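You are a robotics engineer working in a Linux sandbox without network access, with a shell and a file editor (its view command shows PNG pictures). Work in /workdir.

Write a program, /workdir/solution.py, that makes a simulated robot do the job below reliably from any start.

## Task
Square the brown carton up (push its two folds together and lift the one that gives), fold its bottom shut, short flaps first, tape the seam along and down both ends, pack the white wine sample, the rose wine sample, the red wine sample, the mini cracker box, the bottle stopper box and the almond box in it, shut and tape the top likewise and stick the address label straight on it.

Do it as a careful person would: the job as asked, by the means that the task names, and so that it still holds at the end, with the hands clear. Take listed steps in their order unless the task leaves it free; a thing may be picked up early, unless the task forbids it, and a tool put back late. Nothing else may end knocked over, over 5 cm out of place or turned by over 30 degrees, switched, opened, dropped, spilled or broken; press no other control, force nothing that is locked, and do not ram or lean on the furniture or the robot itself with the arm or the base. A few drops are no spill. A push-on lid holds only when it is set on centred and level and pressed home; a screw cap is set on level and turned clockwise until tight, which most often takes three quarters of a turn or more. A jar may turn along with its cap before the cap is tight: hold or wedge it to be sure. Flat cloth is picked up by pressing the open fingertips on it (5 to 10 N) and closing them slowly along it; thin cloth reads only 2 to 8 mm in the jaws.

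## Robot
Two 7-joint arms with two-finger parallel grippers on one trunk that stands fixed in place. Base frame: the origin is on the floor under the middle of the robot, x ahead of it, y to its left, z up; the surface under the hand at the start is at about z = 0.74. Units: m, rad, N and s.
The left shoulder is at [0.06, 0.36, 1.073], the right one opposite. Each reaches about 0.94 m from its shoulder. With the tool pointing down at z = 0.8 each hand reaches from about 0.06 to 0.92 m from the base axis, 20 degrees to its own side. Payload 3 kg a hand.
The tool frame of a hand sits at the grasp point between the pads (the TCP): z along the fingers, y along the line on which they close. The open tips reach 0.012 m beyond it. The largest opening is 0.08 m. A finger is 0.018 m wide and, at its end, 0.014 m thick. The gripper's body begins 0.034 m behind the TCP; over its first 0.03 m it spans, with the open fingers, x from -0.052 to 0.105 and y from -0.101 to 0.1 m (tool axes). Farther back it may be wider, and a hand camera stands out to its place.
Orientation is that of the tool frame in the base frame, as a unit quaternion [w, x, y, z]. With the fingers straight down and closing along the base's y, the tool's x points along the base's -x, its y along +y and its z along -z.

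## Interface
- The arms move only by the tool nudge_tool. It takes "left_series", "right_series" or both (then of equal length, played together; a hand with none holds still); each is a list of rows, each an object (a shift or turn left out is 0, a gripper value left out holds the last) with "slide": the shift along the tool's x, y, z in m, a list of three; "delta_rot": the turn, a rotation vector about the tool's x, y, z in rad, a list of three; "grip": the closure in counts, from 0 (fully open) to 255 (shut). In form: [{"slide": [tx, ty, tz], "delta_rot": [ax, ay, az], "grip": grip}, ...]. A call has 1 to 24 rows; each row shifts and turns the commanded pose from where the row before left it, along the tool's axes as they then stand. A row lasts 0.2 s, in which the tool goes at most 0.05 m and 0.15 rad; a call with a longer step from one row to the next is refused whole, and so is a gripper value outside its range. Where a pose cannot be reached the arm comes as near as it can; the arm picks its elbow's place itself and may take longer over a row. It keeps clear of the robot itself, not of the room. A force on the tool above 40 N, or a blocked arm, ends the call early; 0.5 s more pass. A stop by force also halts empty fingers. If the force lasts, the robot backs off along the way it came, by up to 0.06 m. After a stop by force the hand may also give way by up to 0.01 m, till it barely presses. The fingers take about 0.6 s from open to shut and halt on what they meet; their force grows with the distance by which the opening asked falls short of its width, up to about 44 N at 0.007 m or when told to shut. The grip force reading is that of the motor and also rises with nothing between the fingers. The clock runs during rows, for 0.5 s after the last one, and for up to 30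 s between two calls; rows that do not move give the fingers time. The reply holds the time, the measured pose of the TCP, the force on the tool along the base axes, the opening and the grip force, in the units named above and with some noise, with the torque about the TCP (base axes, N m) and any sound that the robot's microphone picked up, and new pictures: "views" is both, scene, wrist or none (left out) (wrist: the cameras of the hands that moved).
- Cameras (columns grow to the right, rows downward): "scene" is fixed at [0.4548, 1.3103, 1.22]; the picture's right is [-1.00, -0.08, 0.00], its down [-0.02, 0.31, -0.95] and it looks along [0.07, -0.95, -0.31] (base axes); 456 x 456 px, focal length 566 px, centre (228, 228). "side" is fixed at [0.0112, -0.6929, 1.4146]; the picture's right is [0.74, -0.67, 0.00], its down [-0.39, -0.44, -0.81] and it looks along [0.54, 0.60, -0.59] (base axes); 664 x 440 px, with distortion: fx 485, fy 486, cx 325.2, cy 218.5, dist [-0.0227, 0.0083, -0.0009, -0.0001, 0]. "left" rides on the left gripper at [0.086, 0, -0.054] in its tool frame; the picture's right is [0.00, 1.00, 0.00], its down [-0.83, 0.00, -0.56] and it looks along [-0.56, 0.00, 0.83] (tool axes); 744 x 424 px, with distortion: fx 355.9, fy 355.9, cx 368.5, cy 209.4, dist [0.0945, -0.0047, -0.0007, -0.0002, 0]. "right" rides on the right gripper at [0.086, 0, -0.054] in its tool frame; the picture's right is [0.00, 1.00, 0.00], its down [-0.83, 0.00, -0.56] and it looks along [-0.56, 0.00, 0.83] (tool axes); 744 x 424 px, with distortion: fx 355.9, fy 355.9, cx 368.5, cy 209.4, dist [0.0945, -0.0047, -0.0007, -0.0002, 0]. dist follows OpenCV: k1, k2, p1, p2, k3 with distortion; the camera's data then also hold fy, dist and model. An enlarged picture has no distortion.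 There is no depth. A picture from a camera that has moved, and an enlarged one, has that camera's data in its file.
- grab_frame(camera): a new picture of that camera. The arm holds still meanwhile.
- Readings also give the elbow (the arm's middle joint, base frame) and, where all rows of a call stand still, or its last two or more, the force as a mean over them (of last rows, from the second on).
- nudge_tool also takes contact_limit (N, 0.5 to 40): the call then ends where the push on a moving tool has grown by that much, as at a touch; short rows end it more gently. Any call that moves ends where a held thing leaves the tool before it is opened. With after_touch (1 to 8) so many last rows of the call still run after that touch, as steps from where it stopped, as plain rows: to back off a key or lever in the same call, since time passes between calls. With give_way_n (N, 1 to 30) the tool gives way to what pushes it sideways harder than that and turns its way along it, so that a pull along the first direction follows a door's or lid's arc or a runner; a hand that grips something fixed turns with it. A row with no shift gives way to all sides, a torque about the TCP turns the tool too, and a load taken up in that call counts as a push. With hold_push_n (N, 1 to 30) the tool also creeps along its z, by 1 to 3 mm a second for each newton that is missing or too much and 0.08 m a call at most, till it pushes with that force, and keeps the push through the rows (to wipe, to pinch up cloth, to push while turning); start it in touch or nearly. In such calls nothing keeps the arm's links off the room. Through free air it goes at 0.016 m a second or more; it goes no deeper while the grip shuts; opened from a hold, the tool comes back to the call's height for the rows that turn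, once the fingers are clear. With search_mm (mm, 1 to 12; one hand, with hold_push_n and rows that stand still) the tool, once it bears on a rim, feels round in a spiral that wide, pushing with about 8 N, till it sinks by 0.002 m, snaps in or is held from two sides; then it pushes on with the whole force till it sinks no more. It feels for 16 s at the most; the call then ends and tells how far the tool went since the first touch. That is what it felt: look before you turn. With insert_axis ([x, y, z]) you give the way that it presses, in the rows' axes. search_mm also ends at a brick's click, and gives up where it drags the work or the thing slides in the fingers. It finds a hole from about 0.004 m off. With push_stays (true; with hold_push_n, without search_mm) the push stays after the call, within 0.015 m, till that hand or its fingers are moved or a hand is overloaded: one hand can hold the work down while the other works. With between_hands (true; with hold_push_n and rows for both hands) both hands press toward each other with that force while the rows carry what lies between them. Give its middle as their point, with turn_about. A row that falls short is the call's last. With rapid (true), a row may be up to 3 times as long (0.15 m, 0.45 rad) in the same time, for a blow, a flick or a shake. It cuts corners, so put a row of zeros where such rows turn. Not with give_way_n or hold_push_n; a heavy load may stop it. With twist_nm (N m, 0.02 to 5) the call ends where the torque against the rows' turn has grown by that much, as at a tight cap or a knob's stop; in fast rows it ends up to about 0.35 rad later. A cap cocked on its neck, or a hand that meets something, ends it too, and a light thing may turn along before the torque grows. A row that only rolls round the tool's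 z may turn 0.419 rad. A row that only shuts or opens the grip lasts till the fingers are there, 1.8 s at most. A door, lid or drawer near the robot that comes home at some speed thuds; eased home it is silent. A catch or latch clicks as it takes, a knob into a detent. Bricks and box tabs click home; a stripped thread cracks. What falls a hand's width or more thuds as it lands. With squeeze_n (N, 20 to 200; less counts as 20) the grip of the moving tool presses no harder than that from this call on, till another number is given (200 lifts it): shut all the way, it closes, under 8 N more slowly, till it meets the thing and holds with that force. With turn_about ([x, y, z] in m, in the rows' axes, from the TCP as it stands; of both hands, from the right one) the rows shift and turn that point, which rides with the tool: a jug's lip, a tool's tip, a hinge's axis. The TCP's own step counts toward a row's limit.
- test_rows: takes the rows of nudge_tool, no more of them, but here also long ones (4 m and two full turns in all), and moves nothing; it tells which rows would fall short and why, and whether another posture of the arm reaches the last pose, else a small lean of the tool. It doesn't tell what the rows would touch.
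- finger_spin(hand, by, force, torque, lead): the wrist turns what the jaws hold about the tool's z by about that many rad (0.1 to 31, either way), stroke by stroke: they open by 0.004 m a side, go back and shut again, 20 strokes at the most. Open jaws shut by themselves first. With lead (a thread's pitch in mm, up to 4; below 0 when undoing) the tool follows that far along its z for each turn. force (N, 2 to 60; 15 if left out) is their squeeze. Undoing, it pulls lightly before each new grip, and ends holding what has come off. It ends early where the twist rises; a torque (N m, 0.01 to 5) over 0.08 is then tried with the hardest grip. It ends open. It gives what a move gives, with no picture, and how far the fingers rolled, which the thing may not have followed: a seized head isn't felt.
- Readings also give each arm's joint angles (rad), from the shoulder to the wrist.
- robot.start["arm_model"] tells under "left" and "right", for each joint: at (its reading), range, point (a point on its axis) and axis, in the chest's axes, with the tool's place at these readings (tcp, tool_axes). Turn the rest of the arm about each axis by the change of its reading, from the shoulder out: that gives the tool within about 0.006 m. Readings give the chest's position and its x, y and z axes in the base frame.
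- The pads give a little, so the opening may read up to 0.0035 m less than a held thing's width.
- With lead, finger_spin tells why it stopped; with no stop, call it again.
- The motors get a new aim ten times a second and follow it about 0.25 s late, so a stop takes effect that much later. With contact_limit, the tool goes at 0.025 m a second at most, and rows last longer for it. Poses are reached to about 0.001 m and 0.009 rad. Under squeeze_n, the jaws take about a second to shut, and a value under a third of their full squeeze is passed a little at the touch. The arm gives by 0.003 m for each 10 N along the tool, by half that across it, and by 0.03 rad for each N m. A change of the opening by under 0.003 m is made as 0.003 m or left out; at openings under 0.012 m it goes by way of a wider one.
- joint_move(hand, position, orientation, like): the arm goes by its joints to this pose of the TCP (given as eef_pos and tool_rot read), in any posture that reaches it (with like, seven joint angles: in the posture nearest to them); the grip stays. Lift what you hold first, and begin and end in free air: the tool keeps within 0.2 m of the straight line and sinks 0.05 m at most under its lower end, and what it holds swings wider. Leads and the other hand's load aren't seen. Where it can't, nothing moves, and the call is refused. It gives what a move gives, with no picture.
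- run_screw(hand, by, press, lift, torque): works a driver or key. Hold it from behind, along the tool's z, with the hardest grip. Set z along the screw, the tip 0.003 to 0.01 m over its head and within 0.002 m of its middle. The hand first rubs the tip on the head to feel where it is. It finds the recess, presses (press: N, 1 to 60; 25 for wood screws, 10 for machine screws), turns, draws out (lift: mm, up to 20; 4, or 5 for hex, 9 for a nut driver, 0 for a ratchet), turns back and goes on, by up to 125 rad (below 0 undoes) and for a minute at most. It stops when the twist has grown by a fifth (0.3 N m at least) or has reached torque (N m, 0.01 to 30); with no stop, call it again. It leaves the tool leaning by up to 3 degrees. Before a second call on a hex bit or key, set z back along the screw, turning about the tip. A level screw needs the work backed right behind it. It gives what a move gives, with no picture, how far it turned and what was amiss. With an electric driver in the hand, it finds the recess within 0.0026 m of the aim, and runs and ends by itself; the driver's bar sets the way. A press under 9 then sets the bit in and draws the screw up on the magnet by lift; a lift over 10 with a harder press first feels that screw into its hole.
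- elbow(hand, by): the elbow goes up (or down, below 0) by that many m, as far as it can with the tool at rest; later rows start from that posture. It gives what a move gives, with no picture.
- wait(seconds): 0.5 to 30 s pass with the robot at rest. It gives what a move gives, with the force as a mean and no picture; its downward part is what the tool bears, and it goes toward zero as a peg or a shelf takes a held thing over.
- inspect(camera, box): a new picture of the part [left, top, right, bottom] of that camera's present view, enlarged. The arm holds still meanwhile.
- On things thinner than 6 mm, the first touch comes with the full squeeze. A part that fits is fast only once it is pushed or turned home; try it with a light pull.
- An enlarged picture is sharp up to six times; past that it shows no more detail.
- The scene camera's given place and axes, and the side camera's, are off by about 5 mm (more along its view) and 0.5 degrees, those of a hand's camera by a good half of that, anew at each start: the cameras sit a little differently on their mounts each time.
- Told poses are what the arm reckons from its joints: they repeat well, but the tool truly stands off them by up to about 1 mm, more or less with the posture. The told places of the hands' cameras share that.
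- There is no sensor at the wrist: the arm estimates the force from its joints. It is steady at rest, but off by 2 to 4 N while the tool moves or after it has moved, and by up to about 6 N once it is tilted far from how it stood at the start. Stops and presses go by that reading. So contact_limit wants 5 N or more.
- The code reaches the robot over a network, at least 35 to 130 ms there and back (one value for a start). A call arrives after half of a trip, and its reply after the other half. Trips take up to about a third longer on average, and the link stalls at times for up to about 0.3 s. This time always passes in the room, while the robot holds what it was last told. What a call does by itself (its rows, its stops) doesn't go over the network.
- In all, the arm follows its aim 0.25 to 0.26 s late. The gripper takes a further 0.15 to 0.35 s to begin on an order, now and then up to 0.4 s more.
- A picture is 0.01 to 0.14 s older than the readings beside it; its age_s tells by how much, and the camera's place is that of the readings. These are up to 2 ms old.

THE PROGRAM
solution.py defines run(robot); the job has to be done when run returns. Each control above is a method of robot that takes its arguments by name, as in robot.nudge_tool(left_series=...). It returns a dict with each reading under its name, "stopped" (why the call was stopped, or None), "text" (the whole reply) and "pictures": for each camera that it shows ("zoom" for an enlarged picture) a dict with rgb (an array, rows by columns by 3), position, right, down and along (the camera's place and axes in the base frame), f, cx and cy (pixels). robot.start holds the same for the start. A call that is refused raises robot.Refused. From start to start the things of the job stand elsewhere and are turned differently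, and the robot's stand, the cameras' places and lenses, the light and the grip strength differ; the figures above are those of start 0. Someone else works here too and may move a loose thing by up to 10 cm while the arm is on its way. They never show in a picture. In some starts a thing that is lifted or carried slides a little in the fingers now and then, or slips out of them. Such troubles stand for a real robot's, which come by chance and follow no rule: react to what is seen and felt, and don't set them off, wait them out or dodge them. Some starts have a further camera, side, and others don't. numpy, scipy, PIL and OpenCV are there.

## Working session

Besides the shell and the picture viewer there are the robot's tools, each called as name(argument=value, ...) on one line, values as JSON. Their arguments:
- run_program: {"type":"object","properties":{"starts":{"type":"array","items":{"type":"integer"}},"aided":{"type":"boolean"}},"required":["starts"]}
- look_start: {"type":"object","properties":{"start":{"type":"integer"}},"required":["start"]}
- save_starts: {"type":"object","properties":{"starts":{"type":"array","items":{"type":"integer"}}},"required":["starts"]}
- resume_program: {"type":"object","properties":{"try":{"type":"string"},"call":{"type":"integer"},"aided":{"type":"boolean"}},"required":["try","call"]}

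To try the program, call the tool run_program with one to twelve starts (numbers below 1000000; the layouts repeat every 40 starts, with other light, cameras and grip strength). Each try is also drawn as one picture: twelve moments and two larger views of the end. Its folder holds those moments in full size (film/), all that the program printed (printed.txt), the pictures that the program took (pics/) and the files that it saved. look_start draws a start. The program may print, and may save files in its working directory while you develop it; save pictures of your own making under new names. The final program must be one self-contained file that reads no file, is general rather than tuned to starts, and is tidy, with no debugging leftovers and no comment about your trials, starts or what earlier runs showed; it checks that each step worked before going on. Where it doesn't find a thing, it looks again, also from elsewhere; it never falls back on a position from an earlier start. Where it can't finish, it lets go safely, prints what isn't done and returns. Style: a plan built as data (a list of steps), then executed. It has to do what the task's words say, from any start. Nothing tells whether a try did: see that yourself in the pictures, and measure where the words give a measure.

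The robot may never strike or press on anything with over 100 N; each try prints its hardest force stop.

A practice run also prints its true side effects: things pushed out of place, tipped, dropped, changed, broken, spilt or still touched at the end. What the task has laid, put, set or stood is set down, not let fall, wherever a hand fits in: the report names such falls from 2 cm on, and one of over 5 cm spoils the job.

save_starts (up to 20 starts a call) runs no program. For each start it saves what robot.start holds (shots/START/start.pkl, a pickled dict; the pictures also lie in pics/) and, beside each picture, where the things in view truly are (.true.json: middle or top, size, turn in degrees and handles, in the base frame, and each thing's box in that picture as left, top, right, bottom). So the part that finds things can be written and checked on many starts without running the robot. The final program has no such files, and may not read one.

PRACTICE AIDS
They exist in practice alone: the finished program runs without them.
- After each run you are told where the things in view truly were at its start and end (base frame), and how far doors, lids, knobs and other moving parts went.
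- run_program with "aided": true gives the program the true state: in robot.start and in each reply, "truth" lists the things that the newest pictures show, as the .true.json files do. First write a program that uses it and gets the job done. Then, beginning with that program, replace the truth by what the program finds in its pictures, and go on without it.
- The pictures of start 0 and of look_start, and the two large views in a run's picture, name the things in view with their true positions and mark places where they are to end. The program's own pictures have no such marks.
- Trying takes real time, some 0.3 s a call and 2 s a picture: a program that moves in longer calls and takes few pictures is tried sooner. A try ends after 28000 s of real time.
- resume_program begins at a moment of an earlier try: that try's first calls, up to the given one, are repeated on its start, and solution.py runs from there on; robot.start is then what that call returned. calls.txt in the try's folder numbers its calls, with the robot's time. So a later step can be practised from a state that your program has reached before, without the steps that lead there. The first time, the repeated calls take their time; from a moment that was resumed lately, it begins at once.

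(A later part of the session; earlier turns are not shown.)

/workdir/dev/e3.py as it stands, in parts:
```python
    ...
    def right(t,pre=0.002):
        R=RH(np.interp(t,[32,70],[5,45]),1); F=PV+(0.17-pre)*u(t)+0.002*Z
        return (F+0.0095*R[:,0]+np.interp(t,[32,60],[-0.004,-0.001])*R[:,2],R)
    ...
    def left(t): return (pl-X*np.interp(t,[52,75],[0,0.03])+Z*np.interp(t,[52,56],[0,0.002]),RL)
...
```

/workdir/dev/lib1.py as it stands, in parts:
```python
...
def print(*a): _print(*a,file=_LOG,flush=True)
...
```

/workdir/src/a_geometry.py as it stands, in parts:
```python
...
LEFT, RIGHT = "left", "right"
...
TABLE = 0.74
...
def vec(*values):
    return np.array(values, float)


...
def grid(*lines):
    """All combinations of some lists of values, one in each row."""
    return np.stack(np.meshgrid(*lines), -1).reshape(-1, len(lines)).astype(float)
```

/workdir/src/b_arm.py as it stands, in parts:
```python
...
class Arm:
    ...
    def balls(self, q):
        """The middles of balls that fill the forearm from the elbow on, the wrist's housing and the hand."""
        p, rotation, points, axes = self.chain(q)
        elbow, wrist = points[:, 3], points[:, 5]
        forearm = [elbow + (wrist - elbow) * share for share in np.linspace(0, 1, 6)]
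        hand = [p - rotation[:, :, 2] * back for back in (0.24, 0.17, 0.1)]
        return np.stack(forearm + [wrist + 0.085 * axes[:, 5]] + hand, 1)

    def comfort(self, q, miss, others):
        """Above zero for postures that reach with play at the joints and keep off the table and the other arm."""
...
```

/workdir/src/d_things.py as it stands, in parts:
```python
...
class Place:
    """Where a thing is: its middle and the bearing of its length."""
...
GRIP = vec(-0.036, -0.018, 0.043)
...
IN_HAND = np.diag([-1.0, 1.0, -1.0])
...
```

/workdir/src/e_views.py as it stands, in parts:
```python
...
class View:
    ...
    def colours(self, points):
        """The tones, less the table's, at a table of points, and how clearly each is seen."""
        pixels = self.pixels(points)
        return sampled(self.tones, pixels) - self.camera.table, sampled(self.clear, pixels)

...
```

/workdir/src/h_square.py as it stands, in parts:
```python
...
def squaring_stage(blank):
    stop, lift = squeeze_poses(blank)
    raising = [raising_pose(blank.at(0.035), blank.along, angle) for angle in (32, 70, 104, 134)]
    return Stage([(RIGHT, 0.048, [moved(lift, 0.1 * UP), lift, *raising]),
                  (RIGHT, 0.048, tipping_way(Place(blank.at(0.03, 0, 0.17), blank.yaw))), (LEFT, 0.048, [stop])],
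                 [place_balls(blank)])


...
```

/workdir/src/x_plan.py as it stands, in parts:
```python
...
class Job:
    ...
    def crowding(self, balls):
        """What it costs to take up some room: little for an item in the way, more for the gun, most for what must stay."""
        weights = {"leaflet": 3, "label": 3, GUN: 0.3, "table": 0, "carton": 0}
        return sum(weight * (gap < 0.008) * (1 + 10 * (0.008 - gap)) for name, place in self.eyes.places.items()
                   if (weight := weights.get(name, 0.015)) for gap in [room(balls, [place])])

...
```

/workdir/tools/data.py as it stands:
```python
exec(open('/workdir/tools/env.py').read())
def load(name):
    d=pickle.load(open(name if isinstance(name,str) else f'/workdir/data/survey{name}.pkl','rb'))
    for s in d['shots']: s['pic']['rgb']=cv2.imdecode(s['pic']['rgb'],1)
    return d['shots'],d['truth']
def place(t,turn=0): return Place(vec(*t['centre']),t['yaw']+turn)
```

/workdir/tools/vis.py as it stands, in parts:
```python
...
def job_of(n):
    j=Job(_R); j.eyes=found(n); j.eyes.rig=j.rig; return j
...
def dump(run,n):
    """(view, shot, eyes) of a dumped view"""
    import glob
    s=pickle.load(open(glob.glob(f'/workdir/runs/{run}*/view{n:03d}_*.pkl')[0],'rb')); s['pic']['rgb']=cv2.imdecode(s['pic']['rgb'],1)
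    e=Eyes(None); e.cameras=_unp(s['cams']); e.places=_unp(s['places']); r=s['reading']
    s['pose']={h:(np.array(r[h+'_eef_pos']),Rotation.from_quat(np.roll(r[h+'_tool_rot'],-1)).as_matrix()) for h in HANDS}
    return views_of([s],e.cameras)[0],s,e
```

```bash
cd /workdir
sed -n '/124.7 r/,$p' runs/069_start3/log.txt | grep -v 'find' | head -32 | cut -c1-150; cat > /tmp/h1.py <<'E'
exec(open('/workdir/tools/vis.py').read())
j=job_of(3); P=j.eyes.places
for y in (.04,.08,.12,.14):
    f=Place(vec(.56,y,TABLE),-90,P['carton'].shape); s=squaring_stage(f); print(y,[round(j.rig.comfort(h,w),2) for h,_,w in s.ways],j.crowding(s.balls()))
E
python3 /tmp/h1.py; ls runs/069_start3/film
```

```text
 124.7 r [0.559 0.108 0.946] e [  -2  -22 -144] 0.00 F [ 1 -1 -2] w0.048  
 127.5 l [0.42 0.46 1.14] jm [-0.71 -0.63  0.36  2.45  0.22  1.3  -0.48] 
 128.7 r [0.556 0.106 0.978] e [ -2  -2 -83] 0.00 F [ 2 -1 -1] w0.048  
 131.4 l [0.562 0.389 1.12 ] jm [-0.28 -0.15  0.12  2.12  0.29  1.23 -1.83] 
 134.8 r [ 0.561 -0.15   1.12 ] jm [ 0.34 -0.09 -0.02  2.08  0.28  1.08 -1.38] 
 138.4 l [0.42 0.46 1.14] jm [-0.3  -0.59  0.03  2.46  0.01  1.27 -0.28] 
 140.7 r [ 0.419 -0.46   1.14 ] jm [-0.27 -0.59  0.    2.46 -0.    1.27 -0.27] 
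.142.1 l [0.42 0.46 1.14] e [0 0 0] 0.01 F [1 0 0] w0.080  
.142.1 r [ 0.42 -0.46  1.14] e [0 1 0] 0.00 F [-1  0  0] w0.080  
.144.8 l [0.561 0.201 1.151] e [1 1 1] 0.01 F [0 0 0] w0.080  
.144.8 r [ 0.56  -0.201  1.152] e [ 0 -1  2] 0.00 F [-2  2  0] w0.080  
.148.0 l [0.661 0.419 1.14 ] e [ 1 -1  0] 0.01 F [-1  0  0] w0.080  
.148.0 r [ 0.66  -0.419  1.14 ] e [0 1 0] 0.00 F [-1  1 -1] w0.080  
.150.8 l [0.501 0.581 1.13 ] e [1 1 0] 0.01 F [1 0 0] w0.080  
.150.8 r [ 0.501 -0.58   1.13 ] e [1 0 0] 0.00 F [ 0  1 -2] w0.080  
.153.8 l [0.599 0.33  1.168] e [-1  1 -2] 0.01 F [0 1 2] w0.080  
.153.8 r [ 0.599 -0.33   1.17 ] e [-1  0  0] 0.01 F [ 0  1 -1] w0.080  
.157.5 l [0.42  0.458 1.14 ] e [ 0 -2  0] 0.01 F [0 0 0] w0.080  
.157.5 r [ 0.421 -0.46   1.14 ] e [1 0 0] 0.01 F [ 0  1 -1] w0.080  
    CMP carton [0.594 0.13 ] -179 err [32 71] -90.4 
.159.8 l [0.42  0.458 1.14 ] e [0 0 0] 0.00 F [0 0 0] w0.000  
.159.8 r [ 0.421 -0.46   1.14 ] e [0 0 0] 0.00 F [ 0  1 -1] w0.000  
.163.5 l [0.644 0.234 0.94 ] e [0 0 0] 0.01 F [1 0 1] w0.000  
.163.5 r [0.542 0.026 0.938] e [-1  0 -2] 0.00 F [0 1 0] w0.000  
 164.5 l [0.645 0.234 0.914] e [  0   1 138] 0.00 F [1 0 0] w0.000  row 2 (right hand): the force on the tool passed its limit 
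 164.5 r [0.543 0.026 0.914] e [  0  -1 138] 0.01 F [ 0  1 -1] w0.010  row 2 (right hand): the force on the tool passed its limit 
TROUBLE stopped in row 2 (right hand): the force on the tool passed its limit at 40 N (the readings are from after the @square_up:1148 drag_carton:110
.166.8 l [0.644 0.236 0.946] e [-1 -1  2] 0.01 F [0 0 0] w0.000  
.166.8 r [0.542 0.023 0.946] e [-1  0  2] 0.01 F [-2  1 -1] w0.000  
.168.1 r [0.543 0.024 1.09 ] e [1 1 0] 0.00 F [ 0  1 -1] w0.000  
.169.5 l [0.645 0.236 1.09 ] e [1 0 0] 0.00 F [-1  1  0] w0.000  
 171.9 l [0.42 0.46 1.14] jm [-0.25 -0.58 -0.02  2.46 -0.01  1.27 -0.26] 
0.04 [np.float64(0.45), np.float64(0.45), np.float64(0.45)] 0.36300000000000004
0.08 [np.float64(0.45), np.float64(0.45), np.float64(0.45)] 0.3705301962077755
0.12 [np.float64(0.31), np.float64(0.45), np.float64(0.45)] 0.3222213247013984
0.14 [np.float64(-1.17), np.float64(0.45), np.float64(0.45)] 0.017732115373156082
00_0s.png
01_18s.png
02_47s.png
03_62s.png
04_84s.png
05_103s.png
06_122s.png
07_148s.png
08_177s.png
09_199s.png
10_238s.png
11_272s.png
```

```bash
cd /workdir
cat > /tmp/h1.py <<'E'
exec(open('/workdir/tools/vis.py').read())
np.set_printoptions(linewidth=220)
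for r,n in (('069_start26',28),('069_start26',29),('069_start47',28),('069_start47',29),('069_start68',52),('069_start68',53),('069_start14',11)):
    v,s,e=dump(r,n); p,R=s['pose'][RIGHT]
    P=(grid(np.arange(-.045,-.006,.002),np.linspace(-.022,-.014,5),.042)-GRIP)@IN_HAND@R.T+p
    c,cl=v.colours(P.reshape(5,-1,3)); print(r,n); print(np.round(c.mean(0).T*100).astype(int))
print(ARM[LEFT].low,ARM[LEFT].high,ARM[RIGHT].low[6],ARM[RIGHT].high[6])
E
python3 /tmp/h1.py
```

```text
069_start26 28
[[ -79  -79  -79  -83  -88  -96 -109 -112 -110 -109 -107 -104 -113 -162 -160 -160 -160 -235 -484 -484]
 [  89   87   85   81   78   67   54   49   46   46   45   41   27   30   32   32   29   22    3    3]
 [  15   15   15   14   15   14   14   14   14   14   13   14   18   21   25   23   22   16    0    0]]
069_start26 29
[[ -67  -69  -71  -73  -75  -79  -78  -78  -77  -75  -74  -74  -51  -80  -77  -74  -73  -73 -484 -484]
 [  88   86   85   83   80   79   78   77   79   79   79   76   44   37   37   37   37   37    3    3]
 [  11   12   12   13   13   11   12   13   14   15   15   17   33   60   63   62   64   64    0    0]]
069_start47 28
[[ -64  -64  -63  -64  -68  -87  -95  -95  -96  -93  -95  -90  -89 -117 -138 -136 -134 -139 -138 -134]
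 [  86   88   87   85   80   68   56   53   53   52   55   49   47   32   31   34   31   30   30   32]
 [  16   14   14   13   15   14   16   16   15   15   12   16   19   20   22   22   20   23   19   22]]
069_start47 29
[[-67 -66 -67 -71 -74 -76 -79 -83 -82 -85 -83 -79 -80 -50 -82 -82 -79 -77 -76 -75]
 [ 86  82  82  80  82  81  82  83  82  82  79  79  78  44  38  37  38  38  39  40]
 [ 13  15  14  14  15  16  19  17  15  18  21  17  19  31  55  57  55  57  56  59]]
069_start68 52
[[ -69  -70  -70  -73  -77  -76  -76  -74  -73  -76  -78  -84  -82  -52 -109 -105 -101  -97 -438 -481]
 [  79   79   77   74   72   71   72   72   69   69   64   59   57   43   48   46   45   46    8    4]
 [  15   15   15   16   16   16   16   17   17   18   17   19   19   25   46   48   51   49    2   -4]]
069_start68 53
[[ -58  -64  -66  -68  -70  -74  -75  -76  -77  -76  -79  -78  -77  -62  -58  -68  -66  -65  -63 -481]
 [  83   81   75   75   74   74   75   74   74   72   72   72   70   58   44   42   42   42   42    4]
 [  14   16   17   16   18   21   21   22   23   24   26   26   28   38   51   53   53   53   50   -4]]
069_start14 11
[[ -77  -78  -78  -80  -81  -80  -80  -78  -81  -87  -87  -87  -87  -68  -89 -104 -104 -102 -487 -487]
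 [  80   79   76   73   70   69   69   66   63   58   55   54   52   43   42   42   44   44    5    5]
 [  17   17   17   16   16   17   17   16   19   17   17   18   19   23   43   52   50   52    2    2]]
[-2.862 -1.728 -2.862  0.105 -2.862 -0.576 -3.648] [2.862 1.728 2.862 3.037 2.862 3.124 2.077] -3.64774 2.07694
```

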